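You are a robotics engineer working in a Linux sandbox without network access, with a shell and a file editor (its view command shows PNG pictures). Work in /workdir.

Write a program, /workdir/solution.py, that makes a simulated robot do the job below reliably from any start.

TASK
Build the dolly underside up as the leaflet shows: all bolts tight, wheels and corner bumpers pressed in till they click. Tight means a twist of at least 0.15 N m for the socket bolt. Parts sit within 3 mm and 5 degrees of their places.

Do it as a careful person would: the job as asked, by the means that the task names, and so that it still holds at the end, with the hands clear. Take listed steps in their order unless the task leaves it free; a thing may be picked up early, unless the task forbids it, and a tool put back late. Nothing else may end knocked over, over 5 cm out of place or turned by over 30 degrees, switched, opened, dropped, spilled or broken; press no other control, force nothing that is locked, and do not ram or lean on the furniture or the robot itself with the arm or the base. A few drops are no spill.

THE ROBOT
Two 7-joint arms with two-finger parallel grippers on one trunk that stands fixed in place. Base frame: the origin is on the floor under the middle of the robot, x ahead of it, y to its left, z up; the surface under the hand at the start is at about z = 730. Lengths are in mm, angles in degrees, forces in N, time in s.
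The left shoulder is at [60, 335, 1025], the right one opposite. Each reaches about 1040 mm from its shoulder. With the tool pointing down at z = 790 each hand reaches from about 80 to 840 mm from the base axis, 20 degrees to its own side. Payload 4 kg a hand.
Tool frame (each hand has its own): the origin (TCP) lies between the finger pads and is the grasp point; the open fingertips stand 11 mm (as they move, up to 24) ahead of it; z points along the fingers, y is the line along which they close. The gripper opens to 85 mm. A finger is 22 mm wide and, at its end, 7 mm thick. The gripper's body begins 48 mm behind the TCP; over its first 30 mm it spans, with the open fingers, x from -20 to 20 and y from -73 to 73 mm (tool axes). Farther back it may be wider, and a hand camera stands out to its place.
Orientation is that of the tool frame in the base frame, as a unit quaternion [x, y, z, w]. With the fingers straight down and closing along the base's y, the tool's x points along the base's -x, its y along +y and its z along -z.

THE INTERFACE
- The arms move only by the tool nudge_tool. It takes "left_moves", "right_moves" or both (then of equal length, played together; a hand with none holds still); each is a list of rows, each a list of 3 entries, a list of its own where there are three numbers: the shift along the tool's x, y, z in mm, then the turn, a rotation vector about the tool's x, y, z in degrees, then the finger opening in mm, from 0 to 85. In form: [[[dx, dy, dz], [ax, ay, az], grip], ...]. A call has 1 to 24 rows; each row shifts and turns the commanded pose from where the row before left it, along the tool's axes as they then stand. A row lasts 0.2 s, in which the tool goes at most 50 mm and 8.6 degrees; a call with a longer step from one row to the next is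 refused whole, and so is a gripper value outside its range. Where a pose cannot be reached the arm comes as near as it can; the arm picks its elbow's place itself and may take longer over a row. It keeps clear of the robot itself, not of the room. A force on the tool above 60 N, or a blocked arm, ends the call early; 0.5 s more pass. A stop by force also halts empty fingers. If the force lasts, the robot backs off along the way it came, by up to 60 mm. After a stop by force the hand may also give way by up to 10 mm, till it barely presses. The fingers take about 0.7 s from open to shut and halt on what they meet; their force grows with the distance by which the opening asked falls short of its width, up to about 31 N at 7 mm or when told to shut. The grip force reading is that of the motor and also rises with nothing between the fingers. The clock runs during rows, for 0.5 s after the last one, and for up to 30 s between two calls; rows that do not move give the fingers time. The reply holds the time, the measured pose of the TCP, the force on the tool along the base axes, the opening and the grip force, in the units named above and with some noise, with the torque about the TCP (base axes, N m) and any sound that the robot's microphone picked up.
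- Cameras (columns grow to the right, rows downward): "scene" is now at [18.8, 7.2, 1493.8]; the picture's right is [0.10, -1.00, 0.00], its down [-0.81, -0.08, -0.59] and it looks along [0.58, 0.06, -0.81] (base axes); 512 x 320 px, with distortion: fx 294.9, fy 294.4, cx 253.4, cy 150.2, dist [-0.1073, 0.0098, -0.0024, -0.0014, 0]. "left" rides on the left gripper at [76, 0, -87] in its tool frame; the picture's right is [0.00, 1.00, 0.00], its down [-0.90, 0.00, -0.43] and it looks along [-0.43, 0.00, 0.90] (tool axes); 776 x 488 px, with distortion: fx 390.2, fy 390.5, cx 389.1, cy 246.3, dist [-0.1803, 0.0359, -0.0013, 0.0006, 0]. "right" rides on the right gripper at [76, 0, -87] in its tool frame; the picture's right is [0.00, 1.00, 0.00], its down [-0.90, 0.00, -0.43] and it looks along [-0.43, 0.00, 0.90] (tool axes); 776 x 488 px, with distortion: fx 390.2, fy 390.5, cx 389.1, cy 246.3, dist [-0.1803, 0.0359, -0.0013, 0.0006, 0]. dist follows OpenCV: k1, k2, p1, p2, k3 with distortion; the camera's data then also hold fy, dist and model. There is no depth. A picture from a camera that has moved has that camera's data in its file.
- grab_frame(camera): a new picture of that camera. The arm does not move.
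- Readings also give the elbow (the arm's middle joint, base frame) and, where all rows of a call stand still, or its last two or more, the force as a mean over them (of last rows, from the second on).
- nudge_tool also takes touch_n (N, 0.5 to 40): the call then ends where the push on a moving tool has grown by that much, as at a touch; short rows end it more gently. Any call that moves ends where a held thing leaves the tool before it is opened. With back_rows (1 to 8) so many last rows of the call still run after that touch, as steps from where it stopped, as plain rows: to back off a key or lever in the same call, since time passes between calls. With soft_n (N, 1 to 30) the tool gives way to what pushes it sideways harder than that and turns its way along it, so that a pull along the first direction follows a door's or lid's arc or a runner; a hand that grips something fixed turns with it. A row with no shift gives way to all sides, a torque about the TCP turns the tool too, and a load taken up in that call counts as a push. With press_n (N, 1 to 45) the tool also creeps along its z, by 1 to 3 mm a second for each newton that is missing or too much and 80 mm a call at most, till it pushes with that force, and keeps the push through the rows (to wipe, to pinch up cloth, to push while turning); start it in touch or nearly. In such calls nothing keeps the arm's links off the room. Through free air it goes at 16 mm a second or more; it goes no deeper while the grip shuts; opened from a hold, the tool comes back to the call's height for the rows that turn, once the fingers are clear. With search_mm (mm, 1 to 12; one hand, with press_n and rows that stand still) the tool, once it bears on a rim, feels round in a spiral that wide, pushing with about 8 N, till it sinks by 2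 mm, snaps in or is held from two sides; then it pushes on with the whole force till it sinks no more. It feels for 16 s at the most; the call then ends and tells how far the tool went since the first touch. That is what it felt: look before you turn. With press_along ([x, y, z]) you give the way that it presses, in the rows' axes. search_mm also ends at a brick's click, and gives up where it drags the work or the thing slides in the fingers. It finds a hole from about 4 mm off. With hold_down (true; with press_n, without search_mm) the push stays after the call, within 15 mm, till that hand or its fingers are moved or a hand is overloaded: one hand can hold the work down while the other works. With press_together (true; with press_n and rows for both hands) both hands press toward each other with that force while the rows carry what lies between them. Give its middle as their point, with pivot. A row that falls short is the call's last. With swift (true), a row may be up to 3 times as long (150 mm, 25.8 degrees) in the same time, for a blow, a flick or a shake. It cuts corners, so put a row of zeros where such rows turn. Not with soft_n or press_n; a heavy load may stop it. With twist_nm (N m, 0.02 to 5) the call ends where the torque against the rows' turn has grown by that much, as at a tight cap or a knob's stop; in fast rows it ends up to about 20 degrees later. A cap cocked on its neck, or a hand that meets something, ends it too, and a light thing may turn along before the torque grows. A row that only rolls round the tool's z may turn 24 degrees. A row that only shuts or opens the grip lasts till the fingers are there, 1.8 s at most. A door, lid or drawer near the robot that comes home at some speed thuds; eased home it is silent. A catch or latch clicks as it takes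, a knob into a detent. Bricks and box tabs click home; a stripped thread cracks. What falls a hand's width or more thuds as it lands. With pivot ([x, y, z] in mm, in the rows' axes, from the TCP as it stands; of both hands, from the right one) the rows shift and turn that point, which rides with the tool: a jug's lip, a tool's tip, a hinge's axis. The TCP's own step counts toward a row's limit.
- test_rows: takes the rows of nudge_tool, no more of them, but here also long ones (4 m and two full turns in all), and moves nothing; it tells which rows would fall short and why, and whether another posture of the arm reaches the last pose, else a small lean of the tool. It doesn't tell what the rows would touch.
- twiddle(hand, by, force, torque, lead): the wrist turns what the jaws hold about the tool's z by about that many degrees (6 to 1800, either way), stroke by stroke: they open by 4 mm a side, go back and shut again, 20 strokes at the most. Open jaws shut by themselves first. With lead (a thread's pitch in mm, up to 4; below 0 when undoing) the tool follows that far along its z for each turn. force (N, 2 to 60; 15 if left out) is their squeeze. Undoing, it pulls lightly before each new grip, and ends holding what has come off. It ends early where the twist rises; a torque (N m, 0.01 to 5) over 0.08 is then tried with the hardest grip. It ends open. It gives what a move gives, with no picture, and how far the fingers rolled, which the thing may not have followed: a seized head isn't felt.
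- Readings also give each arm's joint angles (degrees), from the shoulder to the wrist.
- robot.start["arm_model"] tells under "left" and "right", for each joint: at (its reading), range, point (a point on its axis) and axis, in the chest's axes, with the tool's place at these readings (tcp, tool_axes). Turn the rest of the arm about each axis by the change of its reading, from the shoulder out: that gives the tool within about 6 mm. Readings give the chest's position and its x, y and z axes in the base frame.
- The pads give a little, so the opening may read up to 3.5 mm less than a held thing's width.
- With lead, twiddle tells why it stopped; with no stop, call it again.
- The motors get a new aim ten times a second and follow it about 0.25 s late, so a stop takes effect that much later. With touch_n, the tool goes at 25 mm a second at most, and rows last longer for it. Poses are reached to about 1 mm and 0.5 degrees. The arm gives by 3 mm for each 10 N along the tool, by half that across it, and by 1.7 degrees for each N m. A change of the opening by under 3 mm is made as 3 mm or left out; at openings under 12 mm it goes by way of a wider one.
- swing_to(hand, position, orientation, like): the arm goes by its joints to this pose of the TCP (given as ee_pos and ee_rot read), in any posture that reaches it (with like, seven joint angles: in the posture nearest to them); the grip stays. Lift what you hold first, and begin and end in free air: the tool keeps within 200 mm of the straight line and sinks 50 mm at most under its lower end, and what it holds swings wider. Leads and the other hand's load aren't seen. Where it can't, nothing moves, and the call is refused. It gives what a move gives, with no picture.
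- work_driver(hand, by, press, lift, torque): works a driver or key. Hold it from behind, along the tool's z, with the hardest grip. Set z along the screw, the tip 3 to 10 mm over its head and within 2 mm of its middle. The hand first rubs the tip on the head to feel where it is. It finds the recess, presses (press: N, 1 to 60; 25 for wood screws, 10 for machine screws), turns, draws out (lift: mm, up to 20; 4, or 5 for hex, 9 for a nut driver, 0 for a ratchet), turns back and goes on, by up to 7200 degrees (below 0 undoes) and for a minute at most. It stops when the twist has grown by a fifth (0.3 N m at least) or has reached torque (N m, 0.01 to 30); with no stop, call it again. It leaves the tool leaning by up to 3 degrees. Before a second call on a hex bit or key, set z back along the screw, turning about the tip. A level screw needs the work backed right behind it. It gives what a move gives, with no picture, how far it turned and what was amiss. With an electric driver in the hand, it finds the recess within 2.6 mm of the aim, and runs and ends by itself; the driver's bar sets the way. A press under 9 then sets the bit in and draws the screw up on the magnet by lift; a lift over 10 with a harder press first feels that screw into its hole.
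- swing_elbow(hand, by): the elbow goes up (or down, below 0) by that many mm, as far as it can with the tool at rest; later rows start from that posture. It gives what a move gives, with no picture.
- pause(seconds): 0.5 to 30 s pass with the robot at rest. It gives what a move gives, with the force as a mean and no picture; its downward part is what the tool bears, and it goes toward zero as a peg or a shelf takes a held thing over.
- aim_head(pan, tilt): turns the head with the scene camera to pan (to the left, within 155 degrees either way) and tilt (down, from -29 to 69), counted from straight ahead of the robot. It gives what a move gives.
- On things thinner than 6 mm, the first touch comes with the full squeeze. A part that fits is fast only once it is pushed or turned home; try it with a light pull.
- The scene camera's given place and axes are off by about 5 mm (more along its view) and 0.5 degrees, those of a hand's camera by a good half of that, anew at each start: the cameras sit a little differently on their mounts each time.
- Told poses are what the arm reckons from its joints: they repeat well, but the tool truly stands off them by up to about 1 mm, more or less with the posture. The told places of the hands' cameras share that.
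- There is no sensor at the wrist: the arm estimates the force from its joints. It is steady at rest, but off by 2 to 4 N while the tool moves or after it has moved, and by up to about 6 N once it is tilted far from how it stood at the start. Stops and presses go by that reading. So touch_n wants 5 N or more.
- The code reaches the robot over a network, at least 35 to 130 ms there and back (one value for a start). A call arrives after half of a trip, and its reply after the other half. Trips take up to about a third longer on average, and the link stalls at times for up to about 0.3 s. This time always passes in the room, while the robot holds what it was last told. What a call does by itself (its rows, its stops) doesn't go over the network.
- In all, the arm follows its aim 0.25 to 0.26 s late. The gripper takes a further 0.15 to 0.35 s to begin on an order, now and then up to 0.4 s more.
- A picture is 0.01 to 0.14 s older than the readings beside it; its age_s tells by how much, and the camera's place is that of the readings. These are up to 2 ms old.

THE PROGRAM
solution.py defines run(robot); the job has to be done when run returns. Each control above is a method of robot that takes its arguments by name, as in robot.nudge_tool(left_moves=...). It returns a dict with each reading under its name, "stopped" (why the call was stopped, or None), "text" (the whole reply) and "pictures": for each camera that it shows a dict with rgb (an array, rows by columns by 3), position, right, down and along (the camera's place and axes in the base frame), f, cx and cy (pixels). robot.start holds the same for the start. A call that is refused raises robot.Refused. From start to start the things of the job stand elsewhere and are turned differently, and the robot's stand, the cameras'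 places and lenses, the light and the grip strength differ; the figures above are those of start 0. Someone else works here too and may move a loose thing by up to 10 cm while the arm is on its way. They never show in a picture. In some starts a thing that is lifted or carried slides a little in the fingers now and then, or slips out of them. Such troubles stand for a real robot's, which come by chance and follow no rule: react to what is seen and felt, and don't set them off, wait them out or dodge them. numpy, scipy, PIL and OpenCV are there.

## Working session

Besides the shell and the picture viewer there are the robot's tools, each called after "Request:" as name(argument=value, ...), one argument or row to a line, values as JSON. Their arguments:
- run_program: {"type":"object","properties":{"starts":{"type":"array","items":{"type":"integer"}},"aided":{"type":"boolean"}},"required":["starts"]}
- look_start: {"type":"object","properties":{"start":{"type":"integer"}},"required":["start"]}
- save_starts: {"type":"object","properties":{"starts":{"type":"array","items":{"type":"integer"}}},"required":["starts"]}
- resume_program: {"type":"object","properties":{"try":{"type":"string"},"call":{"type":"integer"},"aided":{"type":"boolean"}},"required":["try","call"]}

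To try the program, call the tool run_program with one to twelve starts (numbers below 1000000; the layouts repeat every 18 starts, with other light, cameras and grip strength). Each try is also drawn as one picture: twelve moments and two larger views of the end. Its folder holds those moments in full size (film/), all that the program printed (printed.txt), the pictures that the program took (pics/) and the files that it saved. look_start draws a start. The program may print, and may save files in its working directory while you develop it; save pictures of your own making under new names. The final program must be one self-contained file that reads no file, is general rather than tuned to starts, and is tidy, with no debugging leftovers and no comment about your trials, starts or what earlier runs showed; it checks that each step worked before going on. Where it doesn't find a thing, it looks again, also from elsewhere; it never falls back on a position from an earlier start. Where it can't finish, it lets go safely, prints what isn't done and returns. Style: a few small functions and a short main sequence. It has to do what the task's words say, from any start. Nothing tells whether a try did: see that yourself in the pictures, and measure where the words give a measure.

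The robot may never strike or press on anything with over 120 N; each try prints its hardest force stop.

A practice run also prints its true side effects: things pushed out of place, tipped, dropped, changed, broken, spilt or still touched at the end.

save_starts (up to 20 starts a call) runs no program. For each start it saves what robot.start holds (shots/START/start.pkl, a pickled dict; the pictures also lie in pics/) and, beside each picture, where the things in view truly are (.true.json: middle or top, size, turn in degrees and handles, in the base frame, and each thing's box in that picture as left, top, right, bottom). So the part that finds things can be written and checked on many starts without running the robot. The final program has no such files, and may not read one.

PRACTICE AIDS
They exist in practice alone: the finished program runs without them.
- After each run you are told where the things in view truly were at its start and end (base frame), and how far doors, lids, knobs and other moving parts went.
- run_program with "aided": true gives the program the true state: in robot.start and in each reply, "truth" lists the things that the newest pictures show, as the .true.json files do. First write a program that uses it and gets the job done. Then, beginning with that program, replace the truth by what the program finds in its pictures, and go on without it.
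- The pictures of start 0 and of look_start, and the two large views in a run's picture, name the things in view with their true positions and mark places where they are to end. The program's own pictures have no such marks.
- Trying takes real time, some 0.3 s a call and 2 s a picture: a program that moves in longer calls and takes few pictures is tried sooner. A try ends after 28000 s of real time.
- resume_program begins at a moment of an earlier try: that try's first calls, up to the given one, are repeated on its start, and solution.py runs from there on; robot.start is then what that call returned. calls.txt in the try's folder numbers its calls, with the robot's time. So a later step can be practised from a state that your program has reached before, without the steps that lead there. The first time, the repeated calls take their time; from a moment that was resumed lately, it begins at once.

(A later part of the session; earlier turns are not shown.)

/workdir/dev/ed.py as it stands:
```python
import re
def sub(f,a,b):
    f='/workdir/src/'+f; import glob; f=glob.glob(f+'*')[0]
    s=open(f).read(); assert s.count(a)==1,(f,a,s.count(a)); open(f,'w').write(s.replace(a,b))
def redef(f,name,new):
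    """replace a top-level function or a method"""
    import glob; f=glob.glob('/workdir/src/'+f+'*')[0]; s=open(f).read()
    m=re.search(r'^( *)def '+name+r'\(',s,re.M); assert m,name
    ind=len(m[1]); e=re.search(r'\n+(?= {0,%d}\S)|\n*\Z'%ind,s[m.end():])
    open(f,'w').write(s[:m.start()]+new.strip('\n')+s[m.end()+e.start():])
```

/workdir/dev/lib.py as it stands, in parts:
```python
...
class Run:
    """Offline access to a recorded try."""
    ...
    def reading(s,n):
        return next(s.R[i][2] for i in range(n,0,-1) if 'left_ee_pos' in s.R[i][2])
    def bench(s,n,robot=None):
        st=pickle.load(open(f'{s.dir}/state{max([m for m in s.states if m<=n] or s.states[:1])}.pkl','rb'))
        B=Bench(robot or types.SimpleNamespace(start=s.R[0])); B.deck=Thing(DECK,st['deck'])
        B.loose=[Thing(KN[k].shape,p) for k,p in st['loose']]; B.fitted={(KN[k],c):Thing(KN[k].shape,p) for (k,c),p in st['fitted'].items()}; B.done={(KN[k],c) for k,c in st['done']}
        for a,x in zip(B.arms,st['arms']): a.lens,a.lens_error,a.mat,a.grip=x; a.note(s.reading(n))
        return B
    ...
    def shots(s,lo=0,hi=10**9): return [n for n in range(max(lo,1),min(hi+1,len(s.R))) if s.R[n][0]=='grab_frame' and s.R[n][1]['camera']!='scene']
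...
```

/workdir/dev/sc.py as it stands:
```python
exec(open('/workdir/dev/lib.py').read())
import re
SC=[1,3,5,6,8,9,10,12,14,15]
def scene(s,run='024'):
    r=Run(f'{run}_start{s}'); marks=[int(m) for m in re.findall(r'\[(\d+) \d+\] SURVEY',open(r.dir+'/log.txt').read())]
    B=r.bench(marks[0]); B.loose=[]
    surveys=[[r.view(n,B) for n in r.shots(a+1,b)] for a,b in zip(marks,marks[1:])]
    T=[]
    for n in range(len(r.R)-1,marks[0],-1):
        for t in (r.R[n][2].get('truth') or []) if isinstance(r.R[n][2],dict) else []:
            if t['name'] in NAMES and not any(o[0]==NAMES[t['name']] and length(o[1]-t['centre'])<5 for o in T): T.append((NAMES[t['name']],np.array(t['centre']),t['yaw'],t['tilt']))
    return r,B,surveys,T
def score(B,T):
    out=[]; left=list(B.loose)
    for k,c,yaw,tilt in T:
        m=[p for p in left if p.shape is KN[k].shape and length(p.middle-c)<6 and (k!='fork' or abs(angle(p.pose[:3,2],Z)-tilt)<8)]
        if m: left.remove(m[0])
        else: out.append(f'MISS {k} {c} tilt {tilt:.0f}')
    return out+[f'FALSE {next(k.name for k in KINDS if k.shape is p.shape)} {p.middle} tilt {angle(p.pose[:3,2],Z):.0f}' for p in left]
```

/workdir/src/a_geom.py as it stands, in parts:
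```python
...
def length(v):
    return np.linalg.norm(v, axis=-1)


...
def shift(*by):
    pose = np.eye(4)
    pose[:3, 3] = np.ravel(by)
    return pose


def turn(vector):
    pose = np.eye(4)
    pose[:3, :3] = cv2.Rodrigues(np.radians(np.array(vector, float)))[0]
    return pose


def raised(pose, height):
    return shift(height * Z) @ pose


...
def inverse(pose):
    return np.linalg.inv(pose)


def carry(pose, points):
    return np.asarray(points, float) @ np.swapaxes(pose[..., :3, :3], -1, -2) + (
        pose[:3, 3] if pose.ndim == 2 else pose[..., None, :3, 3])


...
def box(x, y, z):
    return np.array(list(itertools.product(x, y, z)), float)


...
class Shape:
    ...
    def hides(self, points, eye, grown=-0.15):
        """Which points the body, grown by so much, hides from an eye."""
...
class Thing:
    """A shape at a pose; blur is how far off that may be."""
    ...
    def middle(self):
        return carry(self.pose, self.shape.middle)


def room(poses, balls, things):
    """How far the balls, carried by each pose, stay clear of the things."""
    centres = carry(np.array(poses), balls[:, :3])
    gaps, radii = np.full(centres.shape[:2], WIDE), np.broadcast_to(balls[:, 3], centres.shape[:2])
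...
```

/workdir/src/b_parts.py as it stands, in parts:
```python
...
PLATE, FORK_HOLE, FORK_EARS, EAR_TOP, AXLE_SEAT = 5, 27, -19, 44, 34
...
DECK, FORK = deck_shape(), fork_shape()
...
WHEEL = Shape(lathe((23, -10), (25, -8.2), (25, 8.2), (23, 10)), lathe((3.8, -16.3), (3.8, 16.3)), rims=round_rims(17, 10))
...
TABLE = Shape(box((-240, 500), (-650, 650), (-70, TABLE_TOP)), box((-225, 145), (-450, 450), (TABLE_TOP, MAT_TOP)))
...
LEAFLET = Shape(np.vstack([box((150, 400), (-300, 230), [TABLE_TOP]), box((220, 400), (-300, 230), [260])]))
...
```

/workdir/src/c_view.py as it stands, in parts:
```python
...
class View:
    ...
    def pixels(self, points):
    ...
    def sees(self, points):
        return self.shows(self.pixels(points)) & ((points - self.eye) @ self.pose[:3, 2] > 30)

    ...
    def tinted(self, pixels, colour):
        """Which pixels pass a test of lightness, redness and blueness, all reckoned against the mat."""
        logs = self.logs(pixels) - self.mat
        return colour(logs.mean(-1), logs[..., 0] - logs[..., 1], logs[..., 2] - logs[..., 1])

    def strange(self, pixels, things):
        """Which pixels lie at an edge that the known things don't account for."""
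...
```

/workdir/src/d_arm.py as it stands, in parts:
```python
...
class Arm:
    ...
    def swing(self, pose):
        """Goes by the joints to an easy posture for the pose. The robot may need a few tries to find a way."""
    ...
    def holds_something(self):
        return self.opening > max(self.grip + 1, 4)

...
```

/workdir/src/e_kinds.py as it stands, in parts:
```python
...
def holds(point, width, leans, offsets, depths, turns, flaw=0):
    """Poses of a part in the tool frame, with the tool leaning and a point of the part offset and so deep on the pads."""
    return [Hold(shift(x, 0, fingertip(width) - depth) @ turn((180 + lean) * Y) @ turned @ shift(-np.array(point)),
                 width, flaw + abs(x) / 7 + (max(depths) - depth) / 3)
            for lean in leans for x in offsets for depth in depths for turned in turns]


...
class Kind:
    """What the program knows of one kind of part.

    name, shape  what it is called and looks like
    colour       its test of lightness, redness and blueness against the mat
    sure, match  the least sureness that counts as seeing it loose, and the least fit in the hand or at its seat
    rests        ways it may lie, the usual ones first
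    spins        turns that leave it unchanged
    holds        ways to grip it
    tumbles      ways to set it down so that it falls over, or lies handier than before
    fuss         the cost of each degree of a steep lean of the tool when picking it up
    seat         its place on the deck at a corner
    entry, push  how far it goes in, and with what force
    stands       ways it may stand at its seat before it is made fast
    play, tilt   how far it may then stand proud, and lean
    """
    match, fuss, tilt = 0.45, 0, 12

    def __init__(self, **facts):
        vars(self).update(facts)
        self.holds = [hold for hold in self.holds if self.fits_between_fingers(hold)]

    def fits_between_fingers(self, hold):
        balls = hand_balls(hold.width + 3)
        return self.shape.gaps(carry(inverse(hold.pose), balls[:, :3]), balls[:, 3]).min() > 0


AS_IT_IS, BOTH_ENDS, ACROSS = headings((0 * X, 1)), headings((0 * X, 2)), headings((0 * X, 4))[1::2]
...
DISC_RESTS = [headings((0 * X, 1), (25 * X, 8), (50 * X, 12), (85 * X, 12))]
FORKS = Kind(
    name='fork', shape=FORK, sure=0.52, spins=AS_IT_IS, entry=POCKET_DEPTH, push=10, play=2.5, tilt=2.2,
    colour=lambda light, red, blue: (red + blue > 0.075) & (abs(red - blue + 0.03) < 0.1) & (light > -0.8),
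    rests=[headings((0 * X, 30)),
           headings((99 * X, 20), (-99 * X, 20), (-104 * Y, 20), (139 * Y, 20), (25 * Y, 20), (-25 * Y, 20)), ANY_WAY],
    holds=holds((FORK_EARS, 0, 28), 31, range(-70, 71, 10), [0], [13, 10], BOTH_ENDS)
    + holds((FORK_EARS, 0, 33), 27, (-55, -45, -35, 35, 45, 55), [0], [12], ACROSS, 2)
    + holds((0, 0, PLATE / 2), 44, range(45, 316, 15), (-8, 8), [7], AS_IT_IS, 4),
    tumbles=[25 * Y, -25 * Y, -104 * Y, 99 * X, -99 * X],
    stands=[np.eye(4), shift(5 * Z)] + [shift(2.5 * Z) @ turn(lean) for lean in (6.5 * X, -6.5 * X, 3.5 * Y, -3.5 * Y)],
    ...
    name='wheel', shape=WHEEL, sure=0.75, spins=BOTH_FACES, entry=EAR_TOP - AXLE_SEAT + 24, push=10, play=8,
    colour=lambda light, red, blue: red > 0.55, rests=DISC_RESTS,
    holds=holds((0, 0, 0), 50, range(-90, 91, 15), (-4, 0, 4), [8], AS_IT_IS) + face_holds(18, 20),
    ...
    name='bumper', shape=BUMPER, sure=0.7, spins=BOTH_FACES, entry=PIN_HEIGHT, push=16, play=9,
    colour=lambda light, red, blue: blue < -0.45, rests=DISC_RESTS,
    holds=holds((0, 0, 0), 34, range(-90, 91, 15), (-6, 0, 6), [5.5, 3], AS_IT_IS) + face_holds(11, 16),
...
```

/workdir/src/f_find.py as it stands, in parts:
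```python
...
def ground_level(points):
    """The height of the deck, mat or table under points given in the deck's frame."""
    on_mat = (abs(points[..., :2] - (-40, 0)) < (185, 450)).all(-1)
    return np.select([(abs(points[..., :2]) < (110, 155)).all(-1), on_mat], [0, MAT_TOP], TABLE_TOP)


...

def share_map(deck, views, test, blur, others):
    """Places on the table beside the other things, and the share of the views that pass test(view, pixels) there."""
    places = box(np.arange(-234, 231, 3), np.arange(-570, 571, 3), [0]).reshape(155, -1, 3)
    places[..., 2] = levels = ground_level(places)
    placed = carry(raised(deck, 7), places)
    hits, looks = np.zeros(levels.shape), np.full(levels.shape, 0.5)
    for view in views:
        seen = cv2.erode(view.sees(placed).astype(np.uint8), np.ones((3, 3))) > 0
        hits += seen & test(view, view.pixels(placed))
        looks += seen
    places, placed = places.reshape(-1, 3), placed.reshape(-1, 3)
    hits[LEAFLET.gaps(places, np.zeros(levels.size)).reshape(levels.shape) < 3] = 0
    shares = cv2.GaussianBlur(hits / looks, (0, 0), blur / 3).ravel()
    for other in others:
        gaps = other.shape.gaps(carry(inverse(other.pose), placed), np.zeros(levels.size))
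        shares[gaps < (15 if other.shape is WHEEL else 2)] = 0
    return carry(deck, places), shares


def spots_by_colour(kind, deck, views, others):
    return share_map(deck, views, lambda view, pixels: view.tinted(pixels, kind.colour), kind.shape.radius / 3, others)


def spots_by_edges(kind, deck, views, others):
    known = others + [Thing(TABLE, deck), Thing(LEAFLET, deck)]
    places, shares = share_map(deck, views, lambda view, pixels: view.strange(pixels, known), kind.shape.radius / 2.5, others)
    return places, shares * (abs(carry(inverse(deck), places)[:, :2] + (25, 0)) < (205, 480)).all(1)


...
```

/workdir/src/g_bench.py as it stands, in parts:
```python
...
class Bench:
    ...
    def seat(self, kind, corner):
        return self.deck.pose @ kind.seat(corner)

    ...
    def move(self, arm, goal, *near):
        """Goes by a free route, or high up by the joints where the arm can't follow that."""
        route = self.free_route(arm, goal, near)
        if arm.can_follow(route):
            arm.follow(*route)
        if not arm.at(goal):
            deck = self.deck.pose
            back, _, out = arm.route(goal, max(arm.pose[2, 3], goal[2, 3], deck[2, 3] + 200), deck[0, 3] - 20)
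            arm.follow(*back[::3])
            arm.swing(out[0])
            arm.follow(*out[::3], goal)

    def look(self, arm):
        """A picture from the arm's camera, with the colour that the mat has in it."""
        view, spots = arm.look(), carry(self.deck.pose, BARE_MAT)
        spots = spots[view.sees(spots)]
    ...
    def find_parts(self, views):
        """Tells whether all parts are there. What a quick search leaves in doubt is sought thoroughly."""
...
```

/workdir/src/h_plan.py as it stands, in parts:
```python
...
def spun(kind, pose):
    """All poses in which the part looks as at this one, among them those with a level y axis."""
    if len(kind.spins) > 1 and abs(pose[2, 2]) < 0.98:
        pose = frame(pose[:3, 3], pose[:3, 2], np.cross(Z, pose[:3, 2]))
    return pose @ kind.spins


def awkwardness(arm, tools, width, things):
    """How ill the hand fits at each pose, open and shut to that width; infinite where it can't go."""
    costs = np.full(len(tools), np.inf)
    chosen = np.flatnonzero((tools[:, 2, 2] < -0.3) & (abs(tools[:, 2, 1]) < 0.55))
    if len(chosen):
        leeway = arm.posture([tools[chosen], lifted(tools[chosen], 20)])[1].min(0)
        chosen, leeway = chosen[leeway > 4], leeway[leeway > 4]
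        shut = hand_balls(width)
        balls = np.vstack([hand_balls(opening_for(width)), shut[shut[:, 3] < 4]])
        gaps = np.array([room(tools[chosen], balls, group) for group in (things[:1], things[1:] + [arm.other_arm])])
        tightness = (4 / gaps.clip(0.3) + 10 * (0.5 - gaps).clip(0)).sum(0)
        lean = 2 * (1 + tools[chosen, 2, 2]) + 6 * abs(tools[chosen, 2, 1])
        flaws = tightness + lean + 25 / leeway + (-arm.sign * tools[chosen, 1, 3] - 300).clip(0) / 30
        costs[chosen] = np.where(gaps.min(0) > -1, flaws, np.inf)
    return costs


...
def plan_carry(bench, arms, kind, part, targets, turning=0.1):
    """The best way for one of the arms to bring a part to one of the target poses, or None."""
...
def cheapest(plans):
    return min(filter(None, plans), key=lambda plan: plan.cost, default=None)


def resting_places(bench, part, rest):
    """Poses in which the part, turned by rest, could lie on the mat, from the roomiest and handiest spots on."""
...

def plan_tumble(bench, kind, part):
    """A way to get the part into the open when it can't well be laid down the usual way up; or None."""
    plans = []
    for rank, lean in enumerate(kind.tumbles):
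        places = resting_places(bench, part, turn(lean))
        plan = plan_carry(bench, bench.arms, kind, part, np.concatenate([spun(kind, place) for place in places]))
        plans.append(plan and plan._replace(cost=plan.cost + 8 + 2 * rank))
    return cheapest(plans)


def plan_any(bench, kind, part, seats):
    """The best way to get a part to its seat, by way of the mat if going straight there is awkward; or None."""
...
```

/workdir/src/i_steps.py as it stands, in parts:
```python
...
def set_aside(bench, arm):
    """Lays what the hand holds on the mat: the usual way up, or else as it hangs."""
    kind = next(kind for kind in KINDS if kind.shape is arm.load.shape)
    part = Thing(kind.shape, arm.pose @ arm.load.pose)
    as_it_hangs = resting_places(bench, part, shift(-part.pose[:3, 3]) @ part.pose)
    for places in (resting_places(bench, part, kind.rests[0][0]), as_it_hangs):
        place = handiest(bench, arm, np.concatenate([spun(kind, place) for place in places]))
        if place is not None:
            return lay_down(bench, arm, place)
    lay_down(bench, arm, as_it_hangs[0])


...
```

View /workdir/view/a.png

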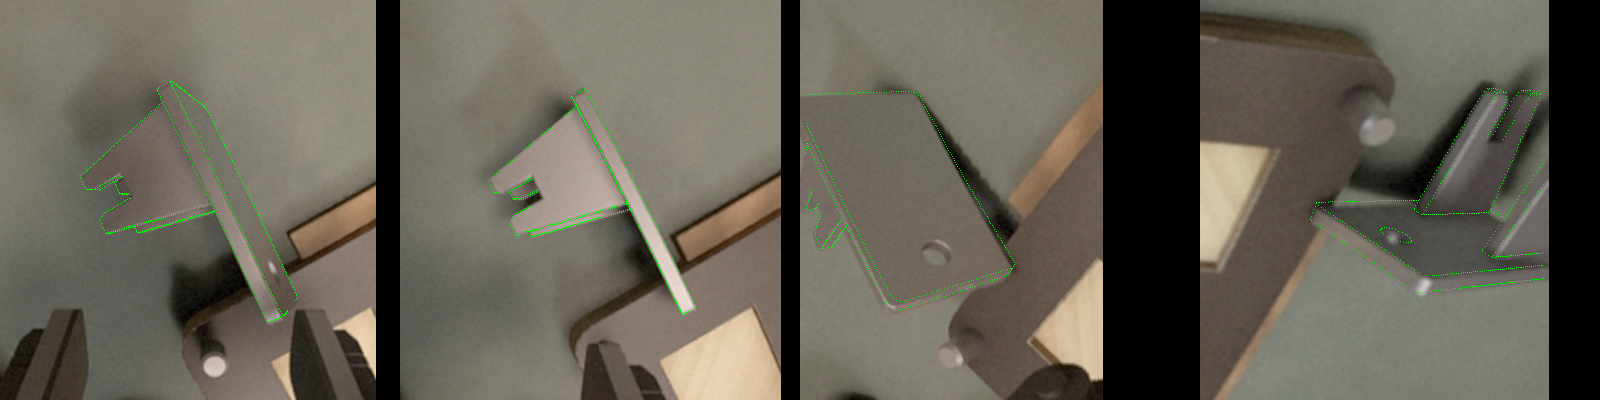

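```bash
cd /workdir && python - <<'EOF'
exec(open('dev/ed.py').read())
sub('e','''(-8, 8), [7], AS_IT_IS, 4),''','''(-8, 8), [7], AS_IT_IS, 4)
    + holds((FORK_HOLE - 3, 0, PLATE / 2), PLATE, range(-180, 181, 15), [0], [0], [turn(90 * X)], 4),''')
sub('d','max(self.grip + 1, 4)','max(self.grip + 1, 2.5)')
redef('h','plan_tumble','''def plan_tumble(bench, kind, part):
    """A way to get the part into the open when it can't well be laid down the usual way up; or None."""
    plans = []
    for rank, rest in enumerate([*map(turn, kind.tumbles), part.attitude]):
        plan = plan_carry(bench, bench.arms, kind, part, all_spun(kind, resting_places(bench, part, rest)))
        plans.append(plan and plan._replace(cost=plan.cost + 8 + 2 * rank))
    return cheapest(plans)
''')
sub('h','''def awkwardness(''','''def all_spun(kind, poses):
    return np.concatenate([spun(kind, pose) for pose in poses])


def awkwardness(''')
sub('h','np.concatenate([spun(kind, place) for place in places])','all_spun(kind, places)')
sub('i','np.concatenate([spun(kind, place) for place in places])','all_spun(kind, places)')
sub('i','shift(-part.pose[:3, 3]) @ part.pose','part.attitude')
sub('a','''        return carry(self.pose, self.shape.middle)
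''','''        return carry(self.pose, self.shape.middle)

    @property
    def attitude(self):
        return shift(-self.pose[:3, 3]) @ self.pose
''')
EOF
cat > /tmp/t.py <<'EOF'
exec(open('/workdir/dev/sc.py').read())
print(len(FORKS.holds),sum(h.width==5 for h in FORKS.holds))
r=Run('025_start11'); B=r.bench(295); p=[t for t in B.loose if t.shape is FORK][0]
t=time.process_time(); pl=plan_any(B,FORKS,p,spun(FORKS,B.seat(FORKS,(-1,1)))); print(time.process_time()-t)
print(pl.cost,pl.arm.side,pl.hold.width,pl.grasp[:3,2],pl.target.round(2))
for run,n in [('025_start13',211),('025_start5',261),('023_start0',513),('023_start4',832)]:
    r=Run(run); k=r.R[n][1]; d=r.reading(n); s=k['hand']; print(run,d[s+'_ee_pos'],d[s+'_joint angles'],'->',np.round(k['position']),np.round(k['like']))
    print('   ',[(r.R[i][0],type(r.R[i][2]).__name__) for i in range(n,n+7)], r.reading(n+7)[s+'_joint angles'])
print(r.R[0]['arm_model']['left']['range'])
EOF
python /tmp/t.py; grep -c REFUSED runs/02[2-5]*/log.txt | grep -v ":0"; grep -c "swing_to.*F " runs/02[23]*/log.txt | xargs
```

```text
124 18
0.42950809
22.158154338600554 right 5 [ 0.21  0.27 -0.94] [[   0.24   -0.      0.97  568.71]
 [  -0.     -1.     -0.   -289.5 ]
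 [   0.97    0.     -0.24  782.64]
 [   0.      0.      0.      1.  ]]
025_start13 [563.7, 361.2, 959.9] [19.1, 21.6, 36.6, 104.3, 148.1, -43.8, 47.0] -> [526. 208. 960.] [ -29.   35.  -52.   91.    9.   60. -109.]
    [('swing_to', 'str'), ('swing_to', 'str'), ('swing_to', 'str'), ('swing_to', 'str'), ('swing_to', 'str'), ('swing_to', 'str'), ('nudge_tool', 'dict')] [21.2, 18.6, 39.0, 99.5, 152.8, -50.6, 42.0]
025_start5 [514.8, 274.3, 959.5] [-23.4, 13.0, -21.7, 140.3, 32.4, -23.2, -13.2] -> [477. 113. 960.] [-35.  38. -50. 109. -32.  43. 107.]
    [('swing_to', 'str'), ('swing_to', 'dict'), ('nudge_tool', 'dict'), ('grab_frame', 'dict'), ('nudge_tool', 'dict'), ('nudge_tool', 'dict'), ('nudge_tool', 'dict')] [-32.9, 63.8, -46.6, 111.1, -24.4, 22.5, 118.8]
023_start0 [566.3, 93.3, 960.8] [-3.4, 46.0, -45.0, 112.3, -157.8, 23.7, -160.4] -> [565. 101. 960.] [  18.   45.  -44.  117.  145.   59. -138.]
    [('swing_to', 'str'), ('swing_to', 'str'), ('swing_to', 'str'), ('swing_to', 'str'), ('swing_to', 'str'), ('swing_to', 'str'), ('test_rows', 'dict')] [-24.2, 62.3, -94.0, 93.0, -115.8, -68.4, -2.5]
023_start4 [480.6, 191.5, 960.8] [-4.9, 89.1, -98.6, 80.4, 50.3, 44.5, 44.9] -> [461. 199. 960.] [  41.   47.  -42.  112.  130.   71. -137.]
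    [('swing_to', 'str'), ('swing_to', 'str'), ('swing_to', 'str'), ('swing_to', 'dict'), ('nudge_tool', 'dict'), ('grab_frame', 'dict'), ('nudge_tool', 'dict')] [44.3, 70.5, -35.0, 109.1, 145.6, 81.9, -148.9]
[[-175.0, 175.0], [-126.0, 126.0], [-175.0, 175.0], [2.0, 145.0], [-175.0, 175.0], [-117.0, 117.0], [-175.0, 175.0]]
runs/022_start53/log.txt:1
runs/023_start0/log.txt:6
runs/023_start23/log.txt:1
runs/023_start4/log.txt:3
runs/024_start9/log.txt:6
runs/025_start13/log.txt:6
runs/025_start5/log.txt:1
runs/022_start36/log.txt:4 runs/022_start37/log.txt:3 runs/022_start38/log.txt:2 runs/022_start40/log.txt:4 runs/022_start41/log.txt:4 runs/022_start43/log.txt:3 runs/022_start45/log.txt:3 runs/022_start47/log.txt:3 runs/022_start49/log.txt:3 runs/022_start50/log.txt:3 runs/022_start52/log.txt:3 runs/022_start53/log.txt:4 runs/023_start0/log.txt:4 runs/023_start11/log.txt:2 runs/023_start13/log.txt:2 runs/023_start16/log.txt:2 runs/023_start20/log.txt:5 runs/023_start23/log.txt:2 runs/023_start4/log.txt:4 runs/023_start7/log.txt:2
```

```bash
cd /workdir && python - <<'EOF'
exec(open('dev/ed.py').read())
redef('f','share_map','''def share_map(deck, views, test, extent, blur, others):
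    """Places on the table beside the other things, and the share of the views that pass test(view, pixels) there."""
    xs, ys = np.arange(-234, extent[0], 3), np.arange(-extent[1], extent[1], 3)
    places = box(xs, ys, [0])
    places[:, 2] = ground_level(places)
    placed = carry(raised(deck, 7), places)
    grid, hits, looks = placed.reshape(len(xs), -1, 3), 0, 0.5
    for view in views:
        free = ~LEAFLET.hides(places + 7 * Z, carry(inverse(deck), view.eye), 3).reshape(len(xs), -1)
        seen = cv2.erode((view.sees(grid) & free).astype(np.uint8), np.ones((3, 3))) > 0
        hits, looks = hits + (seen & test(view, view.pixels(grid))), looks + seen
    shares = cv2.GaussianBlur(hits / looks, (0, 0), blur / 3).ravel()
    for other in others:
        gaps = other.shape.gaps(carry(inverse(other.pose), placed), np.zeros(len(placed)))
        shares[gaps < (15 if other.shape is WHEEL else 2)] = 0
    return carry(deck, places), shares
''')
redef('f','spots_by_colour','''def spots_by_colour(kind, deck, views, others):
    return share_map(deck, views, lambda view, pixels: view.tinted(pixels, kind.colour), kind.extent,
                     kind.shape.radius / 3, others)
''')
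redef('f','spots_by_edges','''def spots_by_edges(kind, deck, views, others):
    known = others + [Thing(TABLE, deck), Thing(LEAFLET, deck)]
    return share_map(deck, views, lambda view, pixels: view.strange(pixels, known), (180, 480),
                     kind.shape.radius / 2.5, others)
''')
sub('e',"match, fuss, tilt = 0.45, 0, 12","match, fuss, tilt, extent = 0.45, 0, 12, (230, 570)")
sub('e',"""    rests        ways it may lie, the usual ones first
""","""    extent       how far beyond and beside the deck's middle it may lie or roll
    rests        ways it may lie, the usual ones first
""")
sub('e',"red > 0.55, rests=DISC_RESTS,","red > 0.55, extent=(450, 660), rests=DISC_RESTS,")
sub('e',"blue < -0.45, rests=DISC_RESTS,","blue < -0.45, extent=(450, 660), rests=DISC_RESTS,")
sub('g','''            arm.swing(out[0])
''','''            try:
                arm.swing(out[0])
            except Trouble:
                arm.swing(arm.parking)
                arm.swing(out[0])
''')
EOF
cat > dev/sc3.py <<'EOF'
exec(open('/workdir/dev/sc.py').read())
_s=search
def search(kind,count,*a):
    t=time.process_time(); f=_s(kind,count,*a); print(' ',kind.name[:2]+'!'*a[-1],' '.join(f'{s:.2f}' for s,_ in f),f'{time.process_time()-t:.0f}s',end=';'); return f
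for run in sys.argv[1:]:
    r=Run(run); n=r.states[0]; B=r.bench(n); old=B.loose; B.fitted={}; V=[r.view(i,B) for i in r.shots(4,n)]
    print(run,end=''); ok=B.find_parts(V)
    print(ok,[p.middle for p in B.loose if min(length(p.middle-o.middle) for o in old)>3],flush=True)
EOF
export OMP_NUM_THREADS=1; timeout 570 python dev/sc3.py 025_start17 025_start8 022_start{36,37,38,40,41,43} > /tmp/a.txt & timeout 570 python dev/sc3.py 022_start{45,47,49,50,52,53} 024_start{10,12,15} > /tmp/b.txt; wait; cat /tmp/a.txt /tmp/b.txt
```

```text
025_start17  wh 1.23 1.19 1.18 1.02 5s;  bu 1.07 1.03 0.99 0.84 4s;  fo 0.94 0.89 0.82 0.73 11s;  bo 1.05 0.93 0.90 0.74 15s;  bo!  17s;True []
025_start8  wh 1.15 1.13 1.09 1.00 6s;  bu 1.08 1.01 0.97 0.92 4s;  fo 1.12 1.08 0.94 0.86 7s;  bo 1.00 0.98 0.91 0.90 4s;True []
022_start36  wh 1.15 1.13 1.12 1.07 5s;  bu 1.22 1.21 1.21 1.18 4s;  fo 1.05 1.00 0.99 0.98 9s;  bo 1.22 1.21 1.20 1.14 4s;True []
022_start37  wh 1.19 1.17 1.16 1.13 5s;  bu 1.13 1.10 0.97 0.97 4s;  fo 1.07 0.96 0.92 0.91 7s;  bo 1.08 1.06 0.99 0.93 4s;True []
022_start38  wh 1.21 1.15 1.11 1.11 5s;  bu 1.10 1.06 1.04 1.01 4s;  fo 0.99 0.98 0.91 0.84 8s;  bo 1.06 1.05 0.89 0.89 5s;True []
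022_start40  wh 1.25 1.22 1.18 1.14 4s;  bu 1.29 1.22 1.19 1.11 4s;  fo 1.01 0.98 0.90 0.84 7s;  bo 1.14 1.07 1.04 1.01 4s;True []
022_start41  wh 1.16 1.14 1.02 0.97 6s;  bu 1.20 1.15 1.03 1.01 4s;  fo 0.93 0.84 0.81 0.80 7s;  bo 1.11 1.01 0.99 0.99 4s;True []
022_start43  wh 1.22 1.12 1.06 1.00 7s;  bu 1.17 1.17 1.10 1.06 4s;  fo 0.93 0.90 0.88 0.85 8s;  bo 1.14 1.12 1.10 0.93 4s;True []
022_start45  wh 1.21 1.19 1.12 0.99 6s;  bu 1.15 1.13 1.09 1.05 4s;  fo 0.96 0.88 0.86 0.83 7s;  bo 1.07 1.03 0.99 0.92 4s;True []
022_start47  wh 1.21 1.19 1.13 1.12 5s;  bu 1.23 1.20 1.17 1.10 4s;  fo 1.01 0.94 0.92 0.88 8s;  bo 1.25 1.18 1.14 1.13 4s;True []
022_start49  wh 1.21 1.20 1.17 1.11 7s;  bu 1.21 1.16 1.15 1.14 4s;  fo 0.96 0.93 0.86 0.86 8s;  bo 1.14 1.11 1.06 1.04 4s;True []
022_start50  wh 1.15 1.11 1.04 1.01 5s;  bu 1.12 1.11 1.09 1.06 5s;  fo 0.92 0.87 0.86 0.83 7s;  bo 1.03 0.98 0.97 0.92 4s;True []
022_start52  wh 1.28 1.28 1.27 1.20 5s;  bu 1.14 1.14 1.13 1.09 4s;  fo 1.12 1.06 0.99 0.94 7s;  bo 1.14 1.06 1.03 0.92 4s;True []
022_start53  wh 1.08 1.08 1.08 0.92 6s;  bu 0.95 0.95 0.94 0.87 4s;  fo 0.83 0.80 0.69 0.61 27s;  bo 0.95 0.82 0.71 0.70 17s;  fo! 0.61 256s;  bo! 0.70 21s;True []
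024_start10  wh 1.19 1.17 1.15 1.13 5s;  bu 1.17 1.11 0.99 0.97 4s;  fo 0.98 0.93 0.93 0.90 8s;  bo 1.17 1.10 1.06 1.05 5s;True []
024_start12  wh 1.17 1.07 1.02 0.91 11s;  bu 1.20 1.19 1.12 1.09 4s;  fo 0.82 0.76 0.75 0.68 13s;  bo 1.02 0.99 0.97 0.97 4s;True []
024_start15  wh 1.29 1.17 1.15 1.11 5s;  bu 1.11 1.04 0.99 0.91 4s;  fo 1.09 1.00 0.98 0.90 7s;  bo 0.99 0.98 0.91 0.91 4s;True []
```

```bash
cd /workdir; ls; ls bak; cp -r src bak/s7; wc -l src/*.py
```

```text
bak
dev
pics
runs
shots
solution.py
src
start0
view
s2
s3
s4
s5
s6
src_0805
  189 src/a_geom.py
   83 src/b_parts.py
  152 src/c_view.py
  160 src/d_arm.py
   97 src/e_kinds.py
  157 src/f_find.py
  211 src/g_bench.py
  142 src/h_plan.py
  309 src/i_steps.py
 1500 total
```

```bash
cd /workdir; cat src/a_geom.py src/b_parts.py src/c_view.py
```

```text
"""Builds the dolly as its leaflet shows: forks, bolts, wheels, then corner bumpers.

Lengths are in mm and angles in degrees. A pose is a 4x4 matrix, in the base frame unless told otherwise.
"""
import itertools
from collections import namedtuple

import cv2
import numpy as np
from scipy.spatial import ConvexHull
from scipy.spatial.transform import Rotation

X, Y, Z = np.eye(3)
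WIDE = 20.0


class Trouble(Exception):
    """A step has not worked; the caller may look again and retry."""


# ---------------------------------------------------------------- geometry

def unit(v):
    return v / np.maximum(np.linalg.norm(v, axis=-1, keepdims=True), 1e-9)


def length(v):
    return np.linalg.norm(v, axis=-1)


def angle(a, b):
    return np.degrees(np.arccos(np.clip(unit(a) @ unit(b), -1, 1)))


def shift(*by):
    pose = np.eye(4)
    pose[:3, 3] = np.ravel(by)
    return pose


def turn(vector):
    pose = np.eye(4)
    pose[:3, :3] = cv2.Rodrigues(np.radians(np.array(vector, float)))[0]
    return pose


def raised(pose, height):
    return shift(height * Z) @ pose


def turn_of(pose):
    return Rotation.from_matrix(pose[..., :3, :3]).as_rotvec(degrees=True)


def frame(origin, z, y=None):
    """The pose at origin with the given z axis and a y axis as near to y as can be."""
    z = unit(np.array(z, float))
    x = unit(np.cross(np.eye(3)[np.argmin(abs(z))] if y is None else y, z))
    pose = shift(origin)
    pose[:3, :3] = np.c_[x, np.cross(z, x), z]
    return pose


def inverse(pose):
    return np.linalg.inv(pose)


def carry(pose, points):
    return np.asarray(points, float) @ np.swapaxes(pose[..., :3, :3], -1, -2) + (
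        pose[:3, 3] if pose.ndim == 2 else pose[..., None, :3, 3])


def nudged(pose, step):
    """The pose shifted by step[:3] and turned about its own origin by step[3:]."""
    out = turn(step[3:]) @ pose
    out[:3, 3] = pose[:3, 3] + step[:3]
    return out


def step_between(a, b):
    return np.r_[b[:3, 3] - a[:3, 3], turn_of(b @ inverse(a))]


def ring(radius, z, centre=(0, 0), corners=32):
    a = np.arange(corners) * 2 * np.pi / corners
    return np.c_[centre[0] + radius * np.cos(a), centre[1] + radius * np.sin(a), np.full(corners, z)]


def box(x, y, z):
    return np.array(list(itertools.product(x, y, z)), float)


def lathe(*profile, centre=(0, 0)):
    return np.vstack([ring(radius, z, centre) for radius, z in profile])


def slab(half_x, half_y, radius, z):
    corners = box((radius - half_x, half_x - radius), (radius - half_y, half_y - radius), z)
    return (corners[:, None] + ring(radius, 0, corners=12)).reshape(-1, 3)


def rim(points, facing):
    """Edge rows (start, end, two face normals) for the rim of a recess; points run anticlockwise."""
    ends = np.roll(points, -1, 0)
    up = np.tile(facing, (len(points), 1))
    return np.stack([points, ends, up, unit(np.cross(Z, ends - points))], 1)


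class Shape:
    """A rigid body made of convex pieces, with the edges that a camera can see of it."""

    def __init__(self, *pieces, rims=()):
        self.corners = np.vstack(pieces)
        self.pieces, self.planes, edges = pieces, [], list(rims)
        bevels = unit(np.delete(box(*[(-1, 0, 1)] * 3), 13, 0))
        for points in pieces:
            hull = ConvexHull(points)
            planes = np.vstack([hull.equations, np.c_[bevels, -(points @ bevels.T).max(0)]])
            self.planes.append(np.unique(planes.round(4), axis=0))
            normals = hull.equations[:, :3]
            edges.append([[*points[np.delete(hull.simplices[i], k)], normals[i], normals[j]]
                          for i, row in enumerate(hull.neighbors) for k, j in enumerate(row)
                          if i < j and normals[i] @ normals[j] < 0.9999])
        self.edges = np.concatenate(edges)
        dots = np.linspace(self.edges[:, 0], self.edges[:, 1], 7).reshape(-1, 3)
        self.balls = np.pad(dots[np.unique(dots // 6, axis=0, return_index=True)[1]], ((0, 0), (0, 1)))
        self.middle = (self.corners.min(0) + self.corners.max(0)) / 2
        self.radius = length(self.corners - self.middle).max()

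    def gaps(self, centres, radii):
        """How far balls stay clear of the body, up to WIDE; below zero where they cut into it."""
        gaps = np.full(len(centres), WIDE)
        for points, planes in zip(self.pieces, self.planes):
            near = np.maximum(points.min(0) - centres, centres - points.max(0)).max(1) - radii < gaps
            gaps[near] = np.minimum(gaps[near], (centres[near] @ planes[:, :3].T + planes[:, 3]).max(1) - radii[near])
        return gaps

    def hides(self, points, eye, grown=-0.15):
        """Which points the body, grown by so much, hides from an eye."""
        hidden = np.zeros(len(points), bool)
        for planes in self.planes:
            near = points @ planes[:, :3].T + planes[:, 3] - grown
            rate = planes[:, :3] @ eye + planes[:, 3] - grown - near
            cut = -near / np.where(abs(rate) < 1e-9, 1e-9, rate)
            enter = np.where(rate < 0, cut, 0).max(1).clip(0)
            hidden |= enter < np.where(rate >= 0, cut, 1).min(1)
        return hidden

    def outline(self, eye, spacing, creases=True):
        """Points and tangents along the edges seen from an eye in the body's own frame."""
        start, end, first, second = np.moveaxis(self.edges, 1, 0)
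        front = [np.sum(normal * (eye - start), 1) > 0 for normal in (first, second)]
        sharp = np.sum(first * second, 1) < (0.5 if creases else -2)
        seen = (front[0] != front[1]) | (front[0] & sharp)
        start, along = start[seen], (end - start)[seen]
        total = np.r_[0, np.cumsum(length(along))]
        marks = np.arange(spacing / 2, total[-1], spacing)
        index = np.searchsorted(total, marks) - 1
        tangents = unit(along[index])
        points = start[index] + tangents * (marks - total[index])[:, None]
        free = ~self.hides(points, eye)
        return points[free], tangents[free]


class Thing:
    """A shape at a pose; blur is how far off that may be."""

    def __init__(self, shape, pose, blur=0.8):
        self.shape, self.pose, self.blur = shape, pose, blur

    @property
    def middle(self):
        return carry(self.pose, self.shape.middle)

    @property
    def attitude(self):
        return shift(-self.pose[:3, 3]) @ self.pose


def room(poses, balls, things):
    """How far the balls, carried by each pose, stay clear of the things."""
    centres = carry(np.array(poses), balls[:, :3])
    gaps, radii = np.full(centres.shape[:2], WIDE), np.broadcast_to(balls[:, 3], centres.shape[:2])
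    for thing in things:
        corners = carry(thing.pose, thing.shape.corners)
        near = (centres[..., 2] - radii < corners[:, 2].max() + WIDE) & (gaps.min(1) > -3)[:, None]
        near[near] = np.maximum(corners.min(0) - centres[near], centres[near] - corners.max(0)).max(1) < radii[near] + WIDE
        gaps[near] = np.minimum(gaps[near], thing.shape.gaps(carry(inverse(thing.pose), centres[near]), radii[near]))
    return gaps.min(1)


# ---------------------------------------------------------------- what the kit and the hand look like

CORNERS = [(1, -1), (1, 1), (-1, -1), (-1, 1)]
POCKET, PIN, POCKET_DEPTH, PIN_HEIGHT = np.array([58, 86]), np.array([98, 143]), 5, 15
DECK_THICK, MAT_THICK = 18, 12
PLATE, FORK_HOLE, FORK_EARS, EAR_TOP, AXLE_SEAT = 5, 27, -19, 44, 34
HEAD, SHANK, THREAD, PITCH = 8, 16, 7, 1.25


def fork_shape():
    """Origin under the plate's middle, x toward the bolt hole, z up along the ears."""
    def level(xs, ys, z):
        return box(FORK_EARS + np.array(xs), ys, [z])

    pieces, slot = [slab(40.6, 21.8, 2.7, (0, PLATE))], 30
    for ys in ((11.7, 15.4), (-11.7, -15.4)):
        pieces.append(np.vstack([level((-18.8, 18.8), ys, PLATE), level((-13.8, 13.8), ys, slot)]))
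        for s in (1, -1):
            pieces.append(np.vstack([level((4.5 * s, 13.8 * s), ys, slot), level([4.5 * s], ys, EAR_TOP - 3),
                                     level((6 * s, 11 * s), ys, EAR_TOP)]))
    shape = Shape(*pieces, rims=[rim(ring(4.6, PLATE, (FORK_HOLE, 0)), Z)])
    shape.edges = shape.edges[(shape.edges[:, :2, 2] != slot).any(1)]
    return shape


def deck_shape():
    """Origin in the middle of the upper face, y along its length."""
    rims, pins = [], []
    for corner in CORNERS:
        x, y = POCKET * corner
        rims.append(rim(np.array([[x + 22.8 * a, y + 41.8 * b, 0] for a, b in ((1, 1), (-1, 1), (-1, -1), (1, -1))]), Z))
        hole = rim(ring(4, -POCKET_DEPTH, (x, y - FORK_HOLE * corner[1])), Z)
        hole[:, 3] = -Z
        rims.append(hole)
        pins.append(lathe((5, 0), (5, PIN_HEIGHT - 1), (4, PIN_HEIGHT), centre=PIN * corner))
    return Shape(slab(110, 155, 12, (-DECK_THICK, 0)), *pins, rims=rims)


def round_rims(radius, height):
    return [rim(ring(radius, s * height), s * Z) for s in (1, -1)]


DECK, FORK = deck_shape(), fork_shape()
BOLT = Shape(lathe((6.5, 0), (6.5, HEAD - 0.6), (5.9, HEAD)), lathe((3.9, 0), (3.9, 1 - SHANK), (2.9, -SHANK)))
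WHEEL = Shape(lathe((23, -10), (25, -8.2), (25, 8.2), (23, 10)), lathe((3.8, -16.3), (3.8, 16.3)), rims=round_rims(17, 10))
BUMPER = Shape(lathe((16, -8), (18, -6), (18, 6), (16, 8)), rims=round_rims(5, 8))

TABLE_TOP, MAT_TOP = -DECK_THICK - MAT_THICK, -DECK_THICK
TABLE = Shape(box((-240, 500), (-650, 650), (-70, TABLE_TOP)), box((-225, 145), (-450, 450), (TABLE_TOP, MAT_TOP)))
JIG = Shape(box((-122, 122), (-70, 70), (MAT_TOP, -8)), box((-50, 50), (-167, 167), (MAT_TOP, -8)),
            box((-148, 22), (-228.5, -202), (MAT_TOP, -4)), box((79, 111), (-251, -219), (MAT_TOP, 80)),
            box((80, 110), (-282, -188), (75, 108)),
            *[box((x - 11, x + 11), (y, y + 7), (MAT_TOP, -13)) for x in (-140, -68, 4, 76) for y in (363, 400)])
BARE_MAT = box(np.arange(-215, 136, 10), np.arange(-440, 441, 10), [MAT_TOP])
BARE_MAT = BARE_MAT[(abs(BARE_MAT[:, :2]) > (130, 180)).any(1)]
LEAFLET = Shape(np.vstack([box((150, 400), (-300, 230), [TABLE_TOP]), box((220, 400), (-300, 230), [260])]))


def fingertip(opening):
    """How far the fingertips stand ahead of the TCP."""
    return 57.2 * np.sqrt(1 - ((opening / 2 - 5) / 57.2) ** 2) - 32.9


def chain(start, end, radius, count):
    return np.c_[np.linspace(start, end, count), np.full(count, radius)]


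def hand_balls(opening):
    """Balls (x, y, z, radius) that fill the fingers, gripper, cameras and wrist, in the tool frame."""
    y, tip = opening / 2, fingertip(opening)
    knuckle = (54 + opening / 25, -64 - opening / 4)
    side = [chain((x, y + 3.5, tip - 3.5), (x, y + 3.5, tip - 34), 3.5, 7) for x in (-7.5, -2.5, 2.5, 7.5)]
    side += [chain((x, y + 1, tip - 1), (x, y + 6, tip - 1), 1, 2) for x in (-10, 10)]
    side += [chain((x, y + 9, tip - 10), (x, y + 11, tip - 36), 5, 5) for x in (-3, 3)]
    for x in (-7, 7):
        side += [chain((x, y + 21, tip - 48), (x, *knuckle), 12, 5),
                 chain((1.5 * x, y + 7, tip - 46), (1.5 * x, 15, -72), 9, 5)]
    side += [chain((0, 22, -68), (0, 24, -90), 23, 2), chain((35, 30, -150), (52, 30, -150), 20, 2)]
    side = np.vstack(side)
    return np.vstack([side, side * (1, -1, 1, 1), [(0, 0, -70, 22), (52, 0, -150, 20), (80, 0, -95, 25)],
                      chain((0, 0, -118), (0, 0, -330), 45, 7)])


# ---------------------------------------------------------------- pictures

OPPONENT = np.array([[1 / 3, 1 / 3, 1 / 3], [-0.8, 1.6, -0.8], [0.8, 0, -0.8]], np.float32)
FAINT = 0.04


def sample(image, pixels):
    pixels = pixels.astype(np.float32)
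    return cv2.remap(image, pixels[..., 0], pixels[..., 1], cv2.INTER_CUBIC, borderMode=cv2.BORDER_REPLICATE)


class View:
    """A picture with its camera's pose and, from a hand camera, the hand that stands in the way."""

    def __init__(self, picture, arm=None):
        self.rgb, self.mat = picture['rgb'], None
        self.told = self.pose = frame(picture['position'], picture['along'], picture['down'])
        self.matrix = np.array([[picture['f'], 0, picture['cx']], [0, picture['fy'], picture['cy']], [0, 0, 1]])
        self.dist = np.array(picture['dist'], float)
        colours = self.rgb.astype(np.float32) @ OPPONENT.T
        self.colours = np.dstack([cv2.GaussianBlur(colours[..., 0], (0, 0), 0.6),
                                  cv2.GaussianBlur(colours[..., 1:], (0, 0), 1.0)])
        self.free = np.zeros(self.rgb.shape[:2], np.uint8)
        self.free[3:-3, 3:-3] = 1
        if arm:
            self.pose = self.told @ arm.lens_error
            self.tool = self.told @ inverse(arm.lens)
            self.opening = arm.opening
            for *centre, radius in hand_balls(arm.opening):
                centre = carry(self.tool, centre)
                if (centre - self.eye) @ self.pose[:3, 2] > 50:
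                    spot = self.pixels(centre).astype(int).tolist()
                    cv2.circle(self.free, spot, int((radius + 1.2) / self.grain(centre)) + 1, 0, -1)

    @property
    def eye(self):
        return self.pose[:3, 3]

    def grain(self, point):
        """The size of a pixel at that point."""
        return length(point - self.eye) / self.matrix[0, 0]

    def pixels(self, points):
        local = (points - self.eye) @ self.pose[:3, :3]
        x, y = (local[..., i] / np.maximum(local[..., 2], 1) for i in (0, 1))
        square = np.minimum(x * x + y * y, 3)
        k1, k2, p1, p2, k3 = self.dist
        bend = 1 + square * (k1 + square * (k2 + square * k3))
        bent = np.stack([x * bend + 2 * p1 * x * y + p2 * (square + 2 * x * x),
                         y * bend + 2 * p2 * x * y + p1 * (square + 2 * y * y)], -1)
        return bent * np.diag(self.matrix)[:2] + self.matrix[:2, 2]

    def shows(self, pixels):
        u, v = np.moveaxis(np.clip(pixels, 0, np.array(self.free.shape[::-1]) - 1).astype(int), -1, 0)
        return self.free[v, u] > 0

    def sees(self, points):
        return self.shows(self.pixels(points)) & ((points - self.eye) @ self.pose[:3, 2] > 30)

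    def logs(self, pixels):
        return np.log((sample(self.colours, pixels) @ np.linalg.inv(OPPONENT).T).clip(0) + 6)

    def tinted(self, pixels, colour):
        """Which pixels pass a test of lightness, redness and blueness, all reckoned against the mat."""
        logs = self.logs(pixels) - self.mat
        return colour(logs.mean(-1), logs[..., 0] - logs[..., 1], logs[..., 2] - logs[..., 1])

    def strange(self, pixels, things):
        """Which pixels lie at an edge that the known things don't account for."""
        known = 1 - self.free
        for thing in things:
            for u, v in self.outline(thing.shape, thing.pose, spacing=1)[1].astype(int).tolist():
                cv2.circle(known, (u, v), 4, 1, -1)
            for piece in thing.shape.pieces:
                corners = carry(thing.pose, piece)
                if np.ptp(piece, axis=0).max() < 200 and self.sees(corners).any():
                    cv2.fillConvexPoly(known, cv2.convexHull(self.pixels(corners).astype(np.int32)), 1)
        colours = cv2.GaussianBlur(self.colours, (0, 0), 1)
        changes = np.sum(np.square(np.gradient(colours, axis=(0, 1)) / (colours[..., :1] + 30)), (0, -1))
        edges = (changes > (FAINT / 2) ** 2) & (cv2.dilate(known, np.ones((7, 7))) == 0)
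        return sample(cv2.dilate(edges.astype(np.float32), np.ones((7, 7))), pixels) > 0.5

    def edges(self, pixels, normals, reach):
        """For each pixel, the places along its normal where the colour changes, and how surely it does."""
        offsets = np.arange(-reach - 1, reach + 1.1, 0.5)
        lines = pixels[:, None] + offsets[:, None] * normals[:, None]
        colours = sum(sample(self.colours, lines + side * normals[:, None, ::-1] * (1, -1)) for side in (-1, 0, 1)) / 3
        change = length(colours[:, 2:] - colours[:, :-2])
        before, here, after = change[:, :-2], change[:, 1:-1], change[:, 2:]
        places = offsets[2:-2] + 0.25 * (before - after) / np.minimum(before - 2 * here + after, -1e-6)
        peaks = (here > before) & (here >= after) & self.shows(lines[:, 2:-2])
        return np.where(peaks, places, 0), peaks * here ** 2 / (here ** 2 + (FAINT * (colours[:, 2:-2, 0] + 20)) ** 2)

    def outline(self, shape, pose, others=(), spacing=3):
        """The shape's edge points in sight (in its own frame), with their pixels and normals in the picture."""
        spacing = max(spacing * self.grain(carry(pose, shape.middle)), shape.radius / 80)
        points, tangents = shape.outline(carry(inverse(pose), self.eye), spacing)
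        placed = carry(pose, points)
        pixels = self.pixels(placed)
        seen = self.sees(placed)
        for other in others:
            back = inverse(other.pose)
            seen[seen] = ~other.shape.hides(carry(back, placed[seen]), carry(back, self.eye), other.blur)
        along = unit(self.pixels(carry(pose, points + tangents / 5)) - pixels)
        return points[seen], pixels[seen], along[seen, ::-1] * (1, -1)


def fit(shape, views, model, slack, reach, others=()):
    """Lays the shape's edges on those in the views.

    model(step, view) gives the shape's pose, slack how far each entry of step may be from zero, and reach how
    far off (mm) the edges may lie. Returns the step and the share of the outline that the views bear out.
    """
    step = np.zeros(len(slack))
    for narrowing in (1, 0.6, 0.3, 0.1, 0):
        rates, places, surenesses, widths = [], [], [], []
        for view in views:
            pose = model(step, view)
            points, pixels, normals = view.outline(shape, pose, others)
            if len(points):
                width = min(1.5 + narrowing * reach / view.grain(carry(pose, points).mean(0)), 14)
                found = view.edges(pixels, normals, 14 * narrowing + 2)
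                moved = [view.pixels(carry(model(step + tiny, view), points)) for tiny in np.eye(len(step)) / 100]
                rates.append(100 * np.sum((moved - pixels) * normals, -1).T)
                places.append(found[0]), surenesses.append(found[1]), widths.append(np.full(len(points), width))
        if sum(map(len, rates)) < 12:
            return step, 0
        rates, places, surenesses, widths = map(np.concatenate, (rates, places, surenesses, widths))
        change, stiffness = np.zeros(len(step)), np.diag(1 / np.square(slack))
        for share in (0.8, 0.7, 0.6, 0.5, 0.4):
            support = surenesses * np.exp(-0.5 * ((places - (rates @ change)[:, None]) / (share * widths[:, None])) ** 2)
            weighted = rates.T * support.max(1) / (share * widths) ** 2 / 4
            nearest = places[np.arange(len(places)), support.argmax(1)]
            change = np.linalg.solve(weighted @ rates + stiffness, weighted @ nearest - stiffness @ step)
        step += change
    return step, support.max(1).mean()


def locate(shape, pose, views, slack, others=(), axes=np.eye(4)):
    """The shape's pose as the views show it, and how well it fits.

    slack tells how far that may be from the given pose: in mm along, and in degrees about, the axes.
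    """
    middle = inverse(axes) @ pose @ shift(shape.middle)

    def model(step, _):
        return axes @ nudged(middle, step) @ shift(-shape.middle)

    step, match = fit(shape, views, model, slack, min(max(slack[:3]) + max(slack[3:]) / 10, 8), others)
    return model(step, None), match
```

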